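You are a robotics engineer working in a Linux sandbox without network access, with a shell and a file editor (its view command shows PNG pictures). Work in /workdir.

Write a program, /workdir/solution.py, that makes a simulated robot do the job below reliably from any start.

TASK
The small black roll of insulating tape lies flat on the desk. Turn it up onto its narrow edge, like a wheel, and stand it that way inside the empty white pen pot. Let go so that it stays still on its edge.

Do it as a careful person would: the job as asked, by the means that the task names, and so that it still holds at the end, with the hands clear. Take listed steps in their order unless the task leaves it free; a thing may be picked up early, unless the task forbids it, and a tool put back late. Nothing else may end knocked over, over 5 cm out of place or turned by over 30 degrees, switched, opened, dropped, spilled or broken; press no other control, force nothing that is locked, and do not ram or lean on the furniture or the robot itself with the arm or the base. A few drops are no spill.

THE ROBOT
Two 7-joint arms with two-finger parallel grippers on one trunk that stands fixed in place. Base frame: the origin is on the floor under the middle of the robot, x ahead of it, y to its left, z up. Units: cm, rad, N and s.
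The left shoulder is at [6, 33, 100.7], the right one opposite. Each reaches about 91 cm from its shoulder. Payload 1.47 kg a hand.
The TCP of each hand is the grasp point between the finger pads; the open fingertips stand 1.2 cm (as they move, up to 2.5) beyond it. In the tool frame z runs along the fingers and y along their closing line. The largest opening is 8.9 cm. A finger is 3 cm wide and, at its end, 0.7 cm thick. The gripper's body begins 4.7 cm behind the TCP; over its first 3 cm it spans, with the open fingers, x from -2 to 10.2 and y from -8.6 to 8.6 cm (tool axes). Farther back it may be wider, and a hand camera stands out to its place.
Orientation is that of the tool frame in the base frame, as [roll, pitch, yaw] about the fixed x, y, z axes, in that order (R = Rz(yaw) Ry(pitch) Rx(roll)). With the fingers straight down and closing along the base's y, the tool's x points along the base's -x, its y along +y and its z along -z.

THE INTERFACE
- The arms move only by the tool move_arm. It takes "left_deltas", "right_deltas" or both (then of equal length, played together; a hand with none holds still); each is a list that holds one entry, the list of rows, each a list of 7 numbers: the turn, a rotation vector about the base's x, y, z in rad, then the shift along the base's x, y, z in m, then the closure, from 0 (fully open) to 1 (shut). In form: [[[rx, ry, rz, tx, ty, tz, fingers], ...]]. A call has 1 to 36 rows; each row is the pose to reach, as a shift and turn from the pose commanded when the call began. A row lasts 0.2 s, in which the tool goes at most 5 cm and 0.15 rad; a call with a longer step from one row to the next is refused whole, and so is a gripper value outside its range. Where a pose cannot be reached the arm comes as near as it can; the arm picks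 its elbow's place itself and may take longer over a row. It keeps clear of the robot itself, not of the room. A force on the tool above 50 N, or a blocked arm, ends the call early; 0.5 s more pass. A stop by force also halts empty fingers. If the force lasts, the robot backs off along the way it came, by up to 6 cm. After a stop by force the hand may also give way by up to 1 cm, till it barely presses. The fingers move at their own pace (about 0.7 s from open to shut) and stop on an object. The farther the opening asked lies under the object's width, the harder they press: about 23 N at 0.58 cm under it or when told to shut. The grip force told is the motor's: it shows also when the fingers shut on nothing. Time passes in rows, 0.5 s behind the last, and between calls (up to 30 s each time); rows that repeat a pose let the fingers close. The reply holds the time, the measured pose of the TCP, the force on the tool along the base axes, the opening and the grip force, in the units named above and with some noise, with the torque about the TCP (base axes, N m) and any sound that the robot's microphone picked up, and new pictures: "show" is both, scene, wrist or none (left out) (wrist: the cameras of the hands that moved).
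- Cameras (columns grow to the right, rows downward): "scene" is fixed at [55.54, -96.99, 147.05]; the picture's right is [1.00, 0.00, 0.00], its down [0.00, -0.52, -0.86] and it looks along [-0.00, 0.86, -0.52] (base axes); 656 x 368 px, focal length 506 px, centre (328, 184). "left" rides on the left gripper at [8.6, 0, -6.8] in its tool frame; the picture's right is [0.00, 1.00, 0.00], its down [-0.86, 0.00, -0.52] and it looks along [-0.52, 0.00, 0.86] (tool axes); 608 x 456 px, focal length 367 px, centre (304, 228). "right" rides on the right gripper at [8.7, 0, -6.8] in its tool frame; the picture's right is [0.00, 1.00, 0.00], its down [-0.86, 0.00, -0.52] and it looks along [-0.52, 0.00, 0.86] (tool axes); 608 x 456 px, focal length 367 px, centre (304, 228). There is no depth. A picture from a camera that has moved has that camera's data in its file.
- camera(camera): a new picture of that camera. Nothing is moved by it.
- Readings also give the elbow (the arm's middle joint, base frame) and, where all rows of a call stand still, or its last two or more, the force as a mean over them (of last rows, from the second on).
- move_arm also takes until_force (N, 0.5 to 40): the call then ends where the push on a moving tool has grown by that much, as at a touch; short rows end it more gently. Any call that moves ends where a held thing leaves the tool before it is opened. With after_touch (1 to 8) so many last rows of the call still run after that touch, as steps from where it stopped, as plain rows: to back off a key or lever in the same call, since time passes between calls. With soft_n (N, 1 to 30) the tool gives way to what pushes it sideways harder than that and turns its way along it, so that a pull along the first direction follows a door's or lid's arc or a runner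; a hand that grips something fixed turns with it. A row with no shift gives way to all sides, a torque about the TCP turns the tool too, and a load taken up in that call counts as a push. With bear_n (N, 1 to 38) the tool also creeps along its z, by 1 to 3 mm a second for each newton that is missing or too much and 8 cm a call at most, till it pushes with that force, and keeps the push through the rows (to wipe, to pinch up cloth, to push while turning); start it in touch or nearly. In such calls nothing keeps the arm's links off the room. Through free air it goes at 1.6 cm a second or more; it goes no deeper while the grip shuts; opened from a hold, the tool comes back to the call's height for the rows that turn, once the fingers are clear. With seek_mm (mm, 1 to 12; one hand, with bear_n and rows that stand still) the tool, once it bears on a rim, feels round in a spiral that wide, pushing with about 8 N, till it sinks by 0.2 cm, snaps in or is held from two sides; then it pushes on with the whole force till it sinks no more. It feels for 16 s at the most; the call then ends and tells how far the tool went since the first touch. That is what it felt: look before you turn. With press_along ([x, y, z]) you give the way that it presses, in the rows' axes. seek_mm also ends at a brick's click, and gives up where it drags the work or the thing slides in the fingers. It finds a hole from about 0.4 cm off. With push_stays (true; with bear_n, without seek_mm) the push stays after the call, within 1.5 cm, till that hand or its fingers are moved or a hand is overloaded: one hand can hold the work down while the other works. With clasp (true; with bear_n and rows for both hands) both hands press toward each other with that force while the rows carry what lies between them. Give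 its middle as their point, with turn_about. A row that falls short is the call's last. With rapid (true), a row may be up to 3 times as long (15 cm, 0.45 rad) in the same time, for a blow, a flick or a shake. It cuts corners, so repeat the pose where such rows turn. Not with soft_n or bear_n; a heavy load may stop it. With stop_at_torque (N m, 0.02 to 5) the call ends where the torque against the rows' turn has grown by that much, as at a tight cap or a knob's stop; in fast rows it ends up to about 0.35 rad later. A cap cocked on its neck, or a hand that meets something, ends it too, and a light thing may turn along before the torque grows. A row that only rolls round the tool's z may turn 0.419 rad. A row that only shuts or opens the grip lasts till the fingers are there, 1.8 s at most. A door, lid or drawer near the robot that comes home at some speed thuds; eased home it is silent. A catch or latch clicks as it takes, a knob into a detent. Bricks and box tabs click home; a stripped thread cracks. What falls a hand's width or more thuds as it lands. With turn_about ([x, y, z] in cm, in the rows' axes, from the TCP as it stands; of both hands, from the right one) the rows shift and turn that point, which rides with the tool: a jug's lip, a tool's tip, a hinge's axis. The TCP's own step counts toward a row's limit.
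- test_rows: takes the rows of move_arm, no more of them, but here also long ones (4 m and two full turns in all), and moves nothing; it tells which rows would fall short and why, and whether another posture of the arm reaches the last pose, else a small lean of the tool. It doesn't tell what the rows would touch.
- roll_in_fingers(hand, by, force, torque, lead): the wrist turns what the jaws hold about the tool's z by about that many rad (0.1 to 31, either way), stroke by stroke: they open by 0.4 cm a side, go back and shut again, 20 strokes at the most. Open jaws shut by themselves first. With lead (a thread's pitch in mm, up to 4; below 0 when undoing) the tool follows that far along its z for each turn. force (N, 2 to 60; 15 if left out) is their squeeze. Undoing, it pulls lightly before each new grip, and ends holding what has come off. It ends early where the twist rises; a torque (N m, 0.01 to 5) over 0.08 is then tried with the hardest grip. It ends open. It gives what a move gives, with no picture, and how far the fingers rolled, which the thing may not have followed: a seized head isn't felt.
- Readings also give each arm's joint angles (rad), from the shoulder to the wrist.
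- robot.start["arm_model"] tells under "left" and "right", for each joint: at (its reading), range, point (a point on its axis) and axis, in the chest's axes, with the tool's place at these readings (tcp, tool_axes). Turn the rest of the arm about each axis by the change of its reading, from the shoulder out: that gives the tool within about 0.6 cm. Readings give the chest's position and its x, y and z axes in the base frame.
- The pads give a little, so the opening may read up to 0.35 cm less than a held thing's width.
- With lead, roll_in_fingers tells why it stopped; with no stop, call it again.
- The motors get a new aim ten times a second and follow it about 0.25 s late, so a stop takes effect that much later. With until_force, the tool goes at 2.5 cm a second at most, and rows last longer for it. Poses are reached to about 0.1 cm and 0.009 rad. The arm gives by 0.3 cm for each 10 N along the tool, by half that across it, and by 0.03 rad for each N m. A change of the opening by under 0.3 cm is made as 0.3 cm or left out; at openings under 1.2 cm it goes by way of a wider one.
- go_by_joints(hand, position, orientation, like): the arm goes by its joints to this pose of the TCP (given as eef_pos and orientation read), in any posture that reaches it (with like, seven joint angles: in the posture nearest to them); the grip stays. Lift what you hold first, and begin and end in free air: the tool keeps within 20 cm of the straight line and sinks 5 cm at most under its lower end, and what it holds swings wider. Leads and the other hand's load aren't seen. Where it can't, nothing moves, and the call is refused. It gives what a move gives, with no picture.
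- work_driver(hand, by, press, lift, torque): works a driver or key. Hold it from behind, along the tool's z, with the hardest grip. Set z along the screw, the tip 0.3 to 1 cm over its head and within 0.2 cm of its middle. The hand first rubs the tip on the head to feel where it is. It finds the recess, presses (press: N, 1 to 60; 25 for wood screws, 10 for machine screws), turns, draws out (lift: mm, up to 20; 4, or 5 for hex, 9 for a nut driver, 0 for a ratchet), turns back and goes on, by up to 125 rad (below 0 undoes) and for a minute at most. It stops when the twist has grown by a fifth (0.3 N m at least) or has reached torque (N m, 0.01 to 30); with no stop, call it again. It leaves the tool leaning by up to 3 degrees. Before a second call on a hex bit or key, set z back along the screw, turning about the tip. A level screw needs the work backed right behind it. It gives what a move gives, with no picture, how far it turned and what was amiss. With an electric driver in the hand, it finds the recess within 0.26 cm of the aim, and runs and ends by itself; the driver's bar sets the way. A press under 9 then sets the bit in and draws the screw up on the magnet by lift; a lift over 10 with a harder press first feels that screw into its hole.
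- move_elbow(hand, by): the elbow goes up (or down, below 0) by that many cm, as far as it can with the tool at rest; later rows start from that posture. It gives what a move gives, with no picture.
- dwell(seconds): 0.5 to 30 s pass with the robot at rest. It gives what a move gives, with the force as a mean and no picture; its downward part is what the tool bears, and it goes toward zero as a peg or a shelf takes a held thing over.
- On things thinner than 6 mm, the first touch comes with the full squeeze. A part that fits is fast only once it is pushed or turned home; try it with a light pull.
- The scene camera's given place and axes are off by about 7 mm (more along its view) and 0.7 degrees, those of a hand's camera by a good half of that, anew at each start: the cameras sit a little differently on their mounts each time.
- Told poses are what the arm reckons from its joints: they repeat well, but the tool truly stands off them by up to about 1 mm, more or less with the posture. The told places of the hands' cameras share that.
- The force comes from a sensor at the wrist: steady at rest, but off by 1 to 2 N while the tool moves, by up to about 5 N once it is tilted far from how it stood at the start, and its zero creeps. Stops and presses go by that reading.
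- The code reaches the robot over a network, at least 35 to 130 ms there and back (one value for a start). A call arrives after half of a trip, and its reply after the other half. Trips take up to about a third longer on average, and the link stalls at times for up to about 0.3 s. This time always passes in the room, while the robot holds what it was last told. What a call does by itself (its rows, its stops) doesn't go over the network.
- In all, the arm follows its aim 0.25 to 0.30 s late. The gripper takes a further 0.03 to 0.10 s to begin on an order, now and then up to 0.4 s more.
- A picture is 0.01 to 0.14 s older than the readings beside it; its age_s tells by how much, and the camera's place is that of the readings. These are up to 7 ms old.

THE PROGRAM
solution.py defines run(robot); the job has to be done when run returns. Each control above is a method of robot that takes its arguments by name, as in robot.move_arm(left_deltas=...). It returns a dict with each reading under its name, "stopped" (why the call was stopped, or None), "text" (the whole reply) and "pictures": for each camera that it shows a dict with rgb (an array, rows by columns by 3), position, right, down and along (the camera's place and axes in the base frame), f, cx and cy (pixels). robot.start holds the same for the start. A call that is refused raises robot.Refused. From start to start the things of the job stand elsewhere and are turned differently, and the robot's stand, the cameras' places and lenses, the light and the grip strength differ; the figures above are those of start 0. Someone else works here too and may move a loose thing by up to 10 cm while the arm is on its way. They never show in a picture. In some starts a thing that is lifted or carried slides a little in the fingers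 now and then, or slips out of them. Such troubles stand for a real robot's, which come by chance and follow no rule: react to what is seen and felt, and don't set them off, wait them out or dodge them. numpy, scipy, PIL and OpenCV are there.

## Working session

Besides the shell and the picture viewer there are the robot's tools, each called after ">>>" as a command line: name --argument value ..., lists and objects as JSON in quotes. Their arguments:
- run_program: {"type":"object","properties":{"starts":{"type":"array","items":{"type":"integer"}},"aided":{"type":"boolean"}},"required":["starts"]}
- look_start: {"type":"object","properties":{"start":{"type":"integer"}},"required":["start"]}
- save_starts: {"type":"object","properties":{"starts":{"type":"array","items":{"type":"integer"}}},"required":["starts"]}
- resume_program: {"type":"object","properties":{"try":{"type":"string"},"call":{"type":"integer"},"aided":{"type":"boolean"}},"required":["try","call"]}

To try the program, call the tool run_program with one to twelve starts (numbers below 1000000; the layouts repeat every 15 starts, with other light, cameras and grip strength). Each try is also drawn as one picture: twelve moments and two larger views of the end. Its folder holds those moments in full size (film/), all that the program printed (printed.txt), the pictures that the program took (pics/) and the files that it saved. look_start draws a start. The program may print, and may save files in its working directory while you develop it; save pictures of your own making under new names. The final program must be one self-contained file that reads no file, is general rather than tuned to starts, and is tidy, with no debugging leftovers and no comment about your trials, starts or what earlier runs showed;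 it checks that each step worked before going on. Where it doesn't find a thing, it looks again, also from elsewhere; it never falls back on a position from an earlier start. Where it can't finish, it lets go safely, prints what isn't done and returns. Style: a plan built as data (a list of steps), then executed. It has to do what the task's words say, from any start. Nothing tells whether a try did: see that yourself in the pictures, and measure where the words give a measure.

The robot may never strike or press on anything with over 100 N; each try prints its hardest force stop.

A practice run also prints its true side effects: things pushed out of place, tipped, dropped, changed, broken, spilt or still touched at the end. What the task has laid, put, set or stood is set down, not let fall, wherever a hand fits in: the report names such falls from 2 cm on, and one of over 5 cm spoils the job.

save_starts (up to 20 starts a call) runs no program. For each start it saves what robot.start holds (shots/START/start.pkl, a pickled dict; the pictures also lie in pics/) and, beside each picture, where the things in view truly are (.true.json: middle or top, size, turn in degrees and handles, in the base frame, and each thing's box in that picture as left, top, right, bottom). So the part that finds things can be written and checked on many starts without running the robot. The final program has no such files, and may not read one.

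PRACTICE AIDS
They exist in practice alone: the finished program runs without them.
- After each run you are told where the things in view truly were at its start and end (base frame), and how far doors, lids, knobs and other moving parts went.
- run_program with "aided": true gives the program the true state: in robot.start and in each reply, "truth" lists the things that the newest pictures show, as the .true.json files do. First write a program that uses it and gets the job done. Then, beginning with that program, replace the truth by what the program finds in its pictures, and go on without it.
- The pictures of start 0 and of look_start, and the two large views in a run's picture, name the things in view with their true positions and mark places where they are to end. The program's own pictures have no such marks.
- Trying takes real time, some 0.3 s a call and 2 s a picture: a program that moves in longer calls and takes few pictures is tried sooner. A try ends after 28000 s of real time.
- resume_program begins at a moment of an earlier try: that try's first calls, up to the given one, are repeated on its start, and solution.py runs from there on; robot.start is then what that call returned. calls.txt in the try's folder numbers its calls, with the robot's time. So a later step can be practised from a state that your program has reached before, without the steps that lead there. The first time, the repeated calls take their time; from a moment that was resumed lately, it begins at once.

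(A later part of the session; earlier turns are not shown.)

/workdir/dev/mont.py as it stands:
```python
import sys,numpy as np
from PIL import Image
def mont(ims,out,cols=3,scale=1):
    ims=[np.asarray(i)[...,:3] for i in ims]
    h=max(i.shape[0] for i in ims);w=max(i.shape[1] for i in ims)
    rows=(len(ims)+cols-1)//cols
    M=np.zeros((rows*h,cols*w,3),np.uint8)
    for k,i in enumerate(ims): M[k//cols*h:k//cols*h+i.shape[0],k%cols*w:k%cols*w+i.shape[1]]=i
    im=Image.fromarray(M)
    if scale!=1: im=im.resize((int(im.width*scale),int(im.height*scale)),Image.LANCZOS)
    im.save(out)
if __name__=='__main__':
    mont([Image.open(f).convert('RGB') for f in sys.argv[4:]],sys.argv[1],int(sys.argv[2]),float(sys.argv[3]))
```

>>> run_program --starts '[0,1,3,6]' --aided true

```text
start 0: the program ran to its end; ended at 42 s after 28 calls; force stops 0; side effects: none; picture: runs/006_start0/film.png
truly, at the start (base frame, cm): insulating tape middle [65.0, -20.9, 76.9], turned 104.0 degrees; pen pot top [72.9, 14.1, 76.4], turned 39.0 degrees; pen pot middle [72.9, 14.1, 80.9], turned 39.0 degrees; fineliner pen middle [82.1, 3.2, 84.7], turned 143.0 degrees
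truly, at the end (base frame, cm): insulating tape middle [67.0, -3.7, 76.9], turned -93.0 degrees; pen pot top [72.9, 14.1, 76.4], turned 39.0 degrees; fineliner pen middle [81.6, 1.4, 84.4], turned 179.0 degrees; fineliner pen middle [82.1, -0.3, 84.1], turned -145.0 degrees; fineliner pen middle [83.5, -1.5, 85.0], turned -109.0 degrees; fineliner pen middle [82.1, 3.2, 84.7], turned 143.0 degrees; fineliner pen middle [83.6, 4.3, 85.0], turned 107.0 degrees; fineliner pen middle [85.3, -1.4, 84.1], turned -73.0 degrees; fineliner pen middle [86.9, -0.4, 85.0], turned -37.0 degrees; fineliner pen middle [85.4, 4.1, 84.1], turned 71.0 degrees; pen cup middle [84.5, 1.4, 80.7], turned -90.0 degrees; fineliner pen middle [87.5, 1.3, 84.7], turned -1.0 degrees; fineliner pen middle [86.9, 3.1, 84.4], turned 35.0 degrees; pen pot middle [72.9, 14.1, 80.9], turned 39.0 degrees; notepad middle [93.2, -11.0, 76.3], turned -96.0 degrees; round speaker middle [95.5, 8.5, 78.0], turned -90.0 degrees
truly, parts that move: grey laptop lid turns from 0 (shut) to 100 (open) degrees: -0 at the start, -0 to -0 on the way, -0 at the end; keyboard number pad zero key slides from 0 (shut) to 2 (open) mm: -0 at the start, -0 to -0 on the way, -0 at the end
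[(np.float64(7.9), np.float64(-inf)), (np.float64(8.0), np.float64(8.9))] right 25.0 9.0 0.44825053215026855
park way gap 13.3 top 104.0
hover way gap 4.0 top 104.0
held Roll(centre=array([-0.38321467,  0.0310478 ,  1.66603798]), axis=array([ 0.42774812, -0.00595904, -0.90387833]))
meet 8.940132581757123 [ 65.5860999  -16.07549892  85.26312659] 0.36590075492858887
offer way gap 4.0 top 85.7
offer way gap 3.3 top 104.0
held [-0.30835369  0.0889831   1.65635142]
hold [-0.8312184  0.         4.248748 ] [-0.90581585 -0.08162035  4.29284705]
watch way gap 4.0 top 96.0
over way gap 1.5 top 99.3
hold [ -3.2704231  -10.25958838   7.72225868]
LOST

start 1: the program ran to its end; ended at 31 s after 17 calls; force stops 0; side effects: none; picture: runs/006_start1/film.png
truly, at the start (base frame, cm): insulating tape middle [62.6, -17.7, 76.9], turned 38.0 degrees; pen pot top [62.5, 11.9, 76.4], turned 70.0 degrees; pen pot middle [62.5, 11.9, 80.9], turned 70.0 degrees
truly, at the end (base frame, cm): insulating tape middle [62.6, -17.5, 76.9], turned 37.0 degrees; pen pot middle [62.5, 11.9, 80.9], turned 70.0 degrees; fineliner pen middle [82.1, -0.3, 84.1], turned -145.0 degrees; fineliner pen middle [81.6, 1.4, 84.4], turned 179.0 degrees; fineliner pen middle [83.5, -1.5, 85.0], turned -109.0 degrees; fineliner pen middle [82.1, 3.2, 84.7], turned 143.0 degrees; fineliner pen middle [85.3, -1.4, 84.1], turned -73.0 degrees; fineliner pen middle [83.6, 4.3, 85.0], turned 107.0 degrees; pen cup middle [84.5, 1.4, 80.7], turned -90.0 degrees; fineliner pen middle [86.9, -0.4, 85.0], turned -37.0 degrees; fineliner pen middle [85.4, 4.1, 84.1], turned 71.0 degrees; fineliner pen middle [87.5, 1.3, 84.7], turned -1.0 degrees; fineliner pen middle [86.9, 3.1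, 84.4], turned 35.0 degrees; grey laptop lid middle [87.1, -35.6, 83.5], turned to -0.0 degrees (shut 0.0, open 100.0); notepad middle [93.2, -11.0, 76.3], turned -96.0 degrees; round speaker middle [95.5, 8.5, 78.0], turned -90.0 degrees
truly, parts that move: grey laptop lid turns from 0 (shut) to 100 (open) degrees: -0 at the start, -0 to -0 on the way, -0 at the end; keyboard number pad zero key slides from 0 (shut) to 2 (open) mm: -0 at the start, -0 to -0 on the way, -0 at the end; keyboard number pad three key slides from 0 (shut) to 2 (open) mm: -0 at the start, -0 to -0 on the way, -0 at the end; keyboard number pad two key slides from 0 (shut) to 2 (open) mm: -0 at the start, -0 to -0 on the way, -0 at the end; keyboard forward arrow key slides from 0 (shut) to 2 (open) mm: -0 at the start, -0 to -0 on the way, -0 at the end; keyboard number pad one key slides from 0 (shut) to 2 (open) mm: -0 at the start, -0 to -0 on the way, -0 at the end; keyboard number pad six key slides from 0 (shut) to 2 (open) mm: -0 at the start, -0 to -0 on the way, -0 at the end
[(np.float64(8.1), np.float64(8.5)), (np.float64(8.0), np.float64(9.7))] right 25.0 0.0 0.4832193851470947
park way gap 13.3 top 104.0
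hover way gap 4.0 top 104.0
held Roll(centre=array([-0.42367646, -0.10201941,  1.65583523]), axis=array([ 0.42231706,  0.00144366, -0.90644703]))
meet 8.98807657486161 [ 63.09959417 -16.11301236  85.29729892] 0.35421228408813477
offer way gap 4.0 top 85.3
offer way gap 2.9 top 104.1
held [-7.65497996 -0.53227562  3.6585331 ]
LOST

start 3: the program ran to its end; ended at 63 s after 38 calls; force stops 0; side effects: none; picture: runs/006_start3/film.png
truly, at the start (base frame, cm): insulating tape middle [79.4, -1.9, 76.9], turned 138.0 degrees; pen pot top [64.7, -6.0, 76.4], turned -90.0 degrees; pen pot middle [64.7, -6.0, 80.9], turned -90.0 degrees; fineliner pen middle [86.6, 11.4, 84.4], turned 179.0 degrees; fineliner pen middle [87.1, 13.2, 84.7], turned 143.0 degrees
truly, at the end (base frame, cm): insulating tape middle [64.4, -5.7, 79.5], turned -170.0 degrees; pen pot top [64.7, -6.0, 76.4], turned -90.0 degrees; pen pot middle [64.7, -6.0, 80.9], turned -90.0 degrees; fineliner pen middle [87.1, 9.7, 84.1], turned -145.0 degrees; fineliner pen middle [86.6, 11.4, 84.4], turned 179.0 degrees; fineliner pen middle [88.5, 8.5, 85.0], turned -109.0 degrees; fineliner pen middle [87.1, 13.2, 84.7], turned 143.0 degrees; fineliner pen middle [88.6, 14.3, 85.0], turned 107.0 degrees; fineliner pen middle [90.3, 8.6, 84.1], turned -73.0 degrees; fineliner pen middle [91.9, 9.6, 85.0], turned -37.0 degrees; fineliner pen middle [90.4, 14.1, 84.1], turned 71.0 degrees; pen cup middle [89.5, 11.4, 80.7], turned -90.0 degrees; fineliner pen middle [92.5, 11.3, 84.7], turned -1.0 degrees; fineliner pen middle [91.9, 13.1, 84.4], turned 35.0 degrees; grey laptop lid middle [92.1, -25.6, 83.5], turned to -0.0 degrees (shut 0.0, open 100.0); grey laptop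 middle [93.8, -25.7, 82.7], turned -92.0 degrees
truly, parts that move: grey laptop lid turns from 0 (shut) to 100 (open) degrees: -0 at the start, -0 to -0 on the way, -0 at the end
[(np.float64(5.9), np.float64(9.7)), (np.float64(3.7), np.float64(8.9))] left 50.0 0.0 0.4497663974761963
park way gap 7.8 top 104.0
hover way gap 1.3 top 104.0
held Roll(centre=array([-0.85894507, -0.04828273,  1.63718727]), axis=array([ 0.76625997, -0.00230839, -0.64252652]))
meet 7.413553107368291 [65.94776979 16.46348501 89.12959446] 0.34267115592956543
offer way gap 2.4 top 89.1
offer way gap 1.9 top 104.0
held [-0.90316764  0.00855785  1.67108198]
hold [0.  0.  4.3] [ 0.63600706 -0.32006294  5.32863535]
watch way gap 4.4 top 96.0
over way gap 1.5 top 100.3
hold [ 0.65840552 -0.29335581  5.32257875]

start 6: the program ran to its end; ended at 36 s after 18 calls; force stops 0; side effects: none; picture: runs/006_start6/film.png
truly, at the start (base frame, cm): insulating tape middle [82.8, -3.8, 76.9], turned 29.0 degrees; pen pot top [78.0, 13.6, 76.4], turned -157.0 degrees; pen pot middle [78.0, 13.6, 80.9], turned -157.0 degrees; grey laptop lid middle [97.1, -30.6, 83.5], turned to -0.0 degrees (shut 0.0, open 100.0); grey laptop middle [98.8, -30.7, 82.7], turned -92.0 degrees; laptop stand middle [97.8, -30.6, 80.9], turned -92.0 degrees
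truly, at the end (base frame, cm): insulating tape middle [71.7, -3.5, 76.9], turned 75.0 degrees; pen pot middle [78.0, 13.6, 80.9], turned -157.0 degrees; fineliner pen middle [92.1, 4.7, 84.1], turned -145.0 degrees; fineliner pen middle [91.6, 6.4, 84.4], turned 179.0 degrees; fineliner pen middle [93.5, 3.5, 85.0], turned -109.0 degrees; fineliner pen middle [92.1, 8.2, 84.7], turned 143.0 degrees; fineliner pen middle [95.3, 3.6, 84.1], turned -73.0 degrees; fineliner pen middle [93.6, 9.3, 85.0], turned 107.0 degrees; fineliner pen middle [96.9, 4.6, 85.0], turned -37.0 degrees; pen cup middle [94.5, 6.4, 80.7], turned -90.0 degrees; fineliner pen middle [95.4, 9.1, 84.1], turned 71.0 degrees; fineliner pen middle [97.5, 6.3, 84.7], turned -1.0 degrees; fineliner pen middle [96.9, 8.1, 84.4], turned 35.0 degrees; notepad middle [103.2, -6.0, 76.3], turned -96.0 degrees; grey laptop lid middle [97.1, -30.6, 83.5], turned to -0.0 degrees (shut 0.0, open 100.0); laptop charging plug middle [108.1, -16.2, 88.2], turned -92.0 degrees
truly, parts that move: grey laptop lid turns from 0 (shut) to 100 (open) degrees: -0 at the start, -0 to -0 on the way, -0 at the end; keyboard number pad three key slides from 0 (shut) to 2 (open) mm: -0 at the start, -0 to -0 on the way, -0 at the end
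[(np.float64(1.6), np.float64(-inf)), (np.float64(6.0), np.float64(7.7))] right 35.0 -21.000000000000007 0.3983778953552246
park way gap 14.6 top 104.0
hover way gap 3.3 top 104.0
held Roll(centre=array([-0.5459835 ,  0.01125511,  1.66873465]), axis=array([ 0.57368682,  0.00294265, -0.81906945]))
meet 7.3226517108868805 [71.98380118 -6.28178977 93.19985524] 0.30336952209472656
offer way gap 2.9 top 93.2
offer way gap 3.5 top 104.0
held [-9.29565158  1.13077292 11.82066048]
LOST
```

```bash
cd /workdir; for s in 0 1 3 6; do echo == $s; grep -v -e ^park -e ^hover -e ^down -e ^watch runs/006_start$s/moves.txt | sed -E "s/ q \[[^]]*\]//; s/, 'pen': [^}]*//; s/; the commanded.*//; s/ err \[[^]]*\]//"; done
```

```text
== 0
grip r t 21.1 [ 64.89 -21.25  78.67] 0.008 w 6.2 22.7 F [0.2, -0.9, 0.4] {'ins': ([65.0, -20.9, 77.0], 0)} []
lift r t 23.3 [ 64.91 -21.22  85.72] 0.005 w 6.2 22.7 F [-0.1, -0.8, 0.0] {'ins': ([65.0, -20.9, 84.0], 1)} []
offer r t 25.9 [ 65.64 -16.09  85.2 ] 0.008 w 6.2 22.7 F [0.5, -1.4, 0.3] {'ins': ([66.1, -15.0, 84.0], 30)} []
offer l t 29.5 [67.3  -7.01 88.59] 0.008 w 3.4 0.0 F [-0.8, 0.3, 0.5] {'ins': ([66.1, -15.0, 84.0], 30)} []
reach l t 33.0 [ 67.2  -11.41  86.17] 0.005 w 3.4 0.1 F [-0.4, 0.1, 0.0] {'ins': ([66.1, -15.0, 84.0], 30)} []
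take l t 34.9 [ 67.21 -11.39  86.17] 0.001 w 1.93 22.7 F [-0.2, 0.5, 0.0] {'ins': ([66.1, -15.0, 84.0], 30)} []
take r t 36.5 [ 65.61 -16.07  85.2 ] 0.0 w 8.88 0.1 F [0.3, -1.4, 1.0] {'ins': ([66.0, -15.0, 84.0], 30)} []
part l t 38.6 [67.39 -7.   88.66] 0.005 w 1.93 22.5 F [-0.2, 0.0, -0.1] {'ins': ([66.3, -10.6, 86.4], 30)} []
over l t 42.1 [68.15 -3.86 90.15] 0.93 w 0.0 18.5 F [-0.5, -0.4, -0.5] {'ins': ([67.0, -3.7, 76.9], 180)} ['stopped in row 4 (left hand): the held thing left the tool
== 1
grip r t 22.1 [ 62.52 -18.03  78.68] 0.001 w 6.11 27.6 F [0.4, 0.0, 2.5] {'ins': ([62.5, -17.7, 77.0], 0)} []
lift r t 23.9 [ 62.48 -18.    83.5 ] 0.005 w 0.0 15.7 F [-0.2, -0.4, 0.2] {'ins': ([62.6, -17.5, 76.9], 0)} ['stopped in row 6 (right hand): the held thing left the tool
offer r t 26.8 [ 63.08 -16.08  85.32] 0.003 w 0.0 16.8 F [0.2, -1.8, 0.4] {'ins': ([62.6, -17.5, 76.9], 0)} []
offer l t 30.7 [63.06 -6.94 88.65] 0.002 w 3.41 0.1 F [0.4, -0.1, 0.0] {'ins': ([62.6, -17.5, 76.9], 0)} []
== 3
grip l t 20.8 [79.1  -1.32 78.71] 0.0 w 6.05 27.7 F [0.2, -0.1, 0.4] {'ins': ([79.5, -1.9, 77.0], 0)} []
lift l t 23.1 [78.98 -1.24 85.68] 0.007 w 6.05 28.1 F [0.4, 0.0, -0.2] {'ins': ([79.3, -1.8, 84.0], 0)} []
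offer l t 26.2 [68.68 12.98 88.58] 0.207 w 6.05 27.5 F [0.2, -0.1, 0.1] {'ins': ([68.7, 11.7, 87.2], 20)} ['the left forearm leant on something, up to 38 N', 'hardest press of base, trunk or arm so far: 36 N', 'stopped in row 11 (left hand): the arm was blocked (forearm on something outside)
offer r t 30.0 [66.01  6.95 92.74] 0.007 w 3.36 0.0 F [0.0, 0.4, 1.2] {'ins': ([68.6, 11.7, 87.1], 20)} ['the left forearm leant on something, up to 10 N', 'hardest press of base, trunk or arm so far: 36 N']
reach r t 33.0 [68.13  7.73 89.81] 0.003 w 3.36 0.1 F [-0.3, -0.1, 0.7] {'ins': ([68.8, 12.1, 86.9], 22)} ['the left forearm leant on something, up to 7 N', 'hardest press of base, trunk or arm so far: 36 N', "stopped in row 11 (right hand): the force on the tool changed by as much as was asked
take r t 34.5 [68.2   7.48 89.5 ] 0.009 w 1.92 27.7 F [0.6, -2.1, 0.8] {'ins': ([68.9, 12.2, 87.1], 23)} ['hardest press of base, trunk or arm so far: 36 N']
take l t 36.5 [68.89 13.42 88.58] 0.004 w 8.88 0.0 F [-0.1, 0.3, 0.5] {'ins': ([68.8, 12.5, 87.4], 23)} ['hardest press of base, trunk or arm so far: 36 N']
part r t 38.5 [68.64  3.64 91.91] 0.008 w 1.92 28.1 F [-0.4, 0.2, 0.7] {'ins': ([69.3, 8.4, 89.5], 23)} ['hardest press of base, trunk or arm so far: 36 N']
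over r t 44.6 [64.4  -6.37 96.25] 0.005 w 1.92 27.6 F [0.0, 0.0, 0.0] {'ins': ([64.7, -6.0, 90.9], 83)} ['hardest press of base, trunk or arm so far: 36 N']
in r t 46.2 [64.41 -6.39 96.25] 0.005 w 1.92 27.6 F [0.3, 0.1, -0.1] {'ins': ([64.8, -6.0, 90.9], 83)} ['hardest press of base, trunk or arm so far: 36 N']
in r t 51.6 [64.3  -6.29 85.85] 0.007 w 1.92 28.1 F [0.3, 0.0, 0.1] {'ins': ([64.7, -5.9, 80.5], 84)} ['hardest press of base, trunk or arm so far: 36 N']
in r t 55.3 [64.4  -6.36 84.88] 0.006 w 1.92 28.1 F [0.4, -0.1, 0.5] {'ins': ([64.8, -6.0, 79.6], 83)} ['hardest press of base, trunk or arm so far: 36 N', "stopped in row 15 (right hand): the force on the tool changed by as much as was asked
release r t 57.0 [64.4  -6.37 84.88] 0.002 w 2.59 0.1 F [0.1, 0.2, 0.3] {'ins': ([64.7, -5.8, 79.5], 87)} ['hardest press of base, trunk or arm so far: 36 N']
out r t 60.7 [64.34 -6.34 96.28] 0.004 w 2.59 0.1 F [0.2, -0.2, 0.4] {'ins': ([64.4, -5.7, 79.5], 90)} ['hardest press of base, trunk or arm so far: 36 N']
out r t 62.3 [64.34 -6.33 96.24] 0.002 w 8.88 0.0 F [0.2, -0.2, 0.0] {'ins': ([64.4, -5.7, 79.5], 90)} ['hardest press of base, trunk or arm so far: 36 N']
== 6
grip r t 20.3 [82.29 -3.82 78.68] 0.0 w 6.16 22.7 F [0.2, 0.2, 0.7] {'ins': ([82.8, -3.8, 77.0], 0)} []
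lift r t 22.6 [82.33 -3.87 85.78] 0.003 w 6.16 23.1 F [-0.2, 0.1, 0.0] {'ins': ([82.8, -3.8, 84.0], 0)} []
offer r t 26.8 [74.01 -5.78 91.7 ] 0.483 w 0.0 17.7 F [0.2, -0.4, 0.2] {'ins': ([71.7, -3.5, 76.9], 0)} ['stopped in row 15 (right hand): the held thing left the tool
offer l t 35.6 [68.74  2.46 96.37] 0.008 w 3.39 0.1 F [-0.1, -0.1, -0.4] {'ins': ([71.7, -3.5, 76.9], 0)} []
```

```bash
cd /workdir; for s in 0 3 6; do echo == $s; cat runs/006_start$s/moves.txt | sed -E "s/ err .* q / q /; s/ \{.*//" | grep -v -e ^take -e ^grip -e ^rel -e ^out; done
```

```text
== 0
park l t 11.6 [ 57.94  30.08 103.99] q [0.1, -0.2, -0.1, 2.2, 0.4, 0.7, -0.8]
hover r t 15.2 [ 65.01 -21.19  85.71] q [-0.3, 0.5, 0.4, 1.8, 0.3, 0.7, -1.5]
down r t 19.4 [ 64.89 -21.23  78.68] q [-0.3, 0.6, 0.4, 1.8, 0.3, 0.6, -1.5]
lift r t 23.3 [ 64.91 -21.22  85.72] q [-0.3, 0.5, 0.4, 1.8, 0.3, 0.7, -1.5]
offer r t 25.9 [ 65.64 -16.09  85.2 ] q [-0.6, 0.7, 0.8, 1.9, 0.9, 0.5, -2.0]
offer l t 29.5 [67.3  -7.01 88.59] q [0.2, 0.9, 0.2, 1.3, 1.1, 1.0, -0.5]
reach l t 33.0 [ 67.2  -11.41  86.17] q [0.3, 1.0, 0.2, 1.2, 1.1, 1.0, -0.5]
part l t 38.6 [67.39 -7.   88.66] q [0.2, 0.9, 0.2, 1.3, 1.1, 1.0, -0.5]
watch r t 40.8 [66.85 -7.91 96.02] q [-0.6, 0.7, 0.9, 1.8, 1.0, 0.6, -1.9]
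over l t 42.1 [68.15 -3.86 90.15] q [0.2, 0.9, 0.1, 1.2, 1.0, 1.1, -0.5]
== 3
park r t 11.4 [ 57.92 -30.09 103.88] q [-0.0, -0.2, -0.0, 2.2, 0.5, 0.6, -0.9]
hover l t 14.9 [78.98 -1.2  85.6 ] q [-0.1, 1.1, 0.7, 1.2, 0.1, 0.3, -1.0]
down l t 19.0 [79.11 -1.33 78.69] q [-0.0, 1.3, 0.7, 1.1, 0.1, 0.3, -1.1]
lift l t 23.1 [78.98 -1.24 85.68] q [-0.1, 1.1, 0.7, 1.2, 0.1, 0.4, -1.0]
offer l t 26.2 [68.68 12.98 88.58] q [-0.8, 1.2, 1.2, 1.6, 0.2, 0.8, -1.7]
offer r t 30.0 [66.01  6.95 92.74] q [0.2, 0.7, 0.3, 1.4, 1.1, 0.9, -0.3]
reach r t 33.0 [68.13  7.73 89.81] q [0.2, 0.9, 0.2, 1.3, 1.1, 0.9, -0.3]
part r t 38.5 [68.64  3.64 91.91] q [0.1, 0.8, 0.2, 1.3, 1.1, 1.0, -0.3]
watch l t 40.8 [58.64 15.83 95.72] q [-1.3, 1.0, 1.5, 2.2, 0.3, 0.4, -1.6]
over r t 44.6 [64.4  -6.37 96.25] q [0.5, 0.7, -0.2, 1.1, 0.1, 1.4, 0.2]
in r t 46.2 [64.41 -6.39 96.25] q [0.5, 0.7, -0.2, 1.1, 0.1, 1.4, 0.2]
in r t 51.6 [64.3  -6.29 85.85] q [0.5, 0.7, -0.2, 1.3, 0.1, 1.2, 0.2]
in r t 55.3 [64.4  -6.36 84.88] q [0.5, 0.8, -0.2, 1.3, 0.1, 1.1, 0.2]
== 6
park l t 11.8 [ 58.01  29.94 103.96] q [-0.0, -0.2, 0.0, 2.2, 0.5, 0.7, -0.9]
hover r t 14.4 [82.3  -3.82 85.8 ] q [0.4, 1.0, -0.0, 1.0, -0.3, 0.5, 0.6]
down r t 18.8 [82.3  -3.86 78.66] q [0.4, 1.2, -0.0, 1.0, -0.4, 0.4, 0.6]
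lift r t 22.6 [82.33 -3.87 85.78] q [0.4, 1.0, -0.0, 1.0, -0.3, 0.5, 0.6]
offer r t 26.8 [74.01 -5.78 91.7 ] q [-0.2, 1.1, 0.8, 1.0, 0.2, 1.1, -1.1]
offer l t 35.6 [68.74  2.46 96.37] q [0.2, 0.4, 0.3, 1.8, 1.8, 0.4, 2.3]
```

View /workdir/runs/006_start3/film.png

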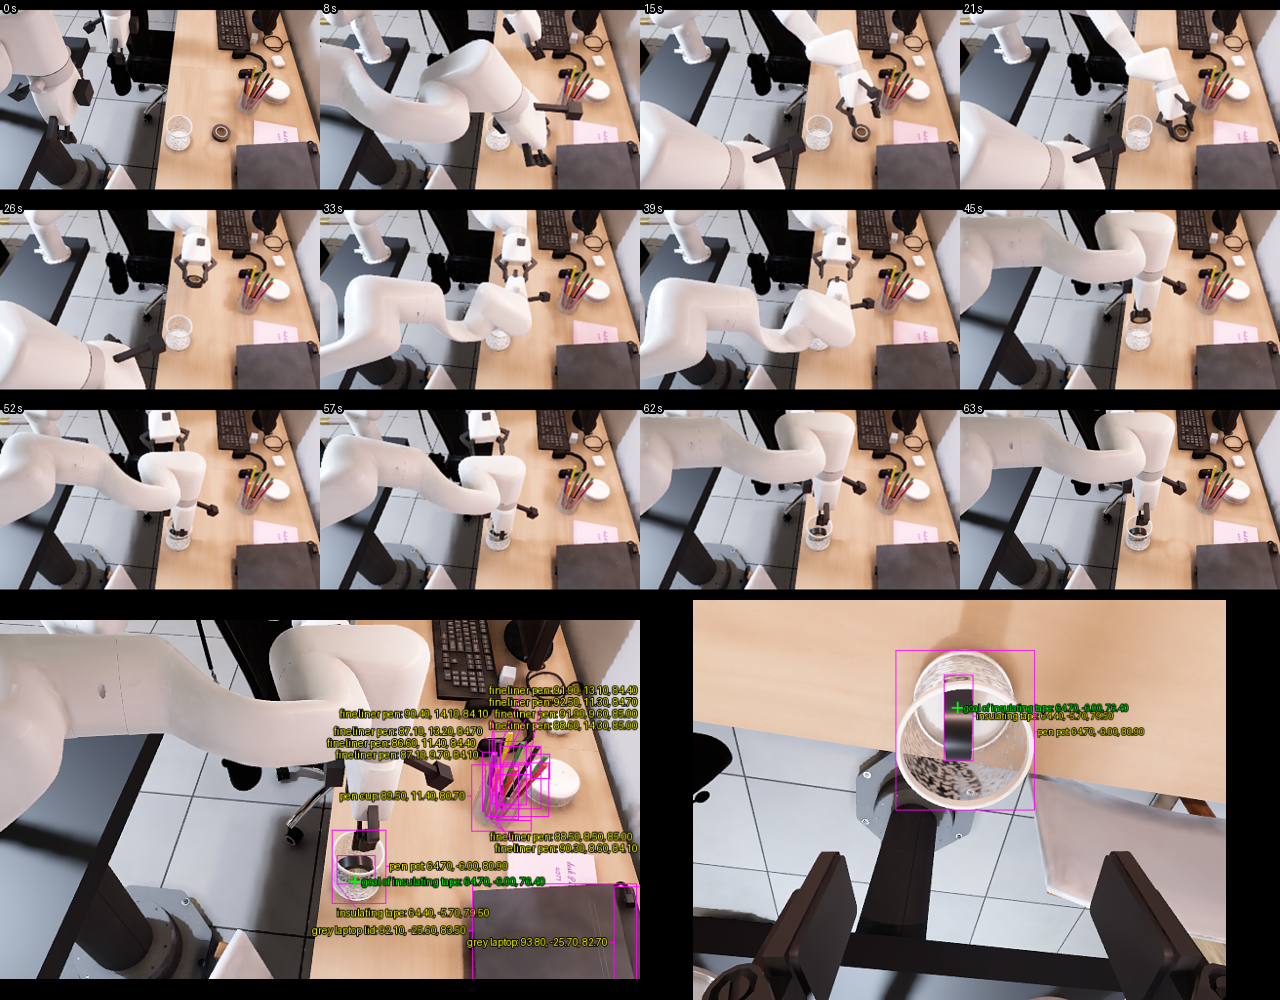

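```bash
cd /workdir; python - <<'EOF'
import pickle,sys,cv2,numpy as np; sys.path.insert(0,'dev')
from mont import mont
S=pickle.load(open('runs/006_start3/shots.pkl','rb'))
S0=pickle.load(open('runs/006_start0/shots.pkl','rb'))
print([(i,s['tag'],s['name']) for i,s in enumerate(S)])
g=lambda im:(255*(im/255.)**0.65).astype('u1')
z=lambda im,x,y:cv2.resize(g(im[y:y+228,x:x+304]),None,fx=2,fy=2,interpolation=cv2.INTER_CUBIC)
mont([z(S0[5]['pic']['rgb'],0,228),S0[11]['pic']['rgb'],S0[12]['pic']['rgb'],z(S0[13]['pic']['rgb'],152,130),S[14]['pic']['rgb'],S[15]['pic']['rgb']],'v.png',3)
EOF
```

```text
[(0, 'start', 'scene'), (1, 'start', 'right'), (2, 'start', 'left'), (3, 'survey', 'left'), (4, 'survey', 'right'), (5, 'hover', 'left'), (6, 'down', 'left'), (7, 'grip', 'left'), (8, 'lift', 'left'), (9, 'offer', 'left'), (10, 'offer', 'right'), (11, 'reach', 'left'), (12, 'part', 'left'), (13, 'part', 'right'), (14, 'over', 'right'), (15, 'over', 'left'), (16, 'in', 'right'), (17, 'release', 'right'), (18, 'out', 'right'), (19, 'out', 'left')]
```

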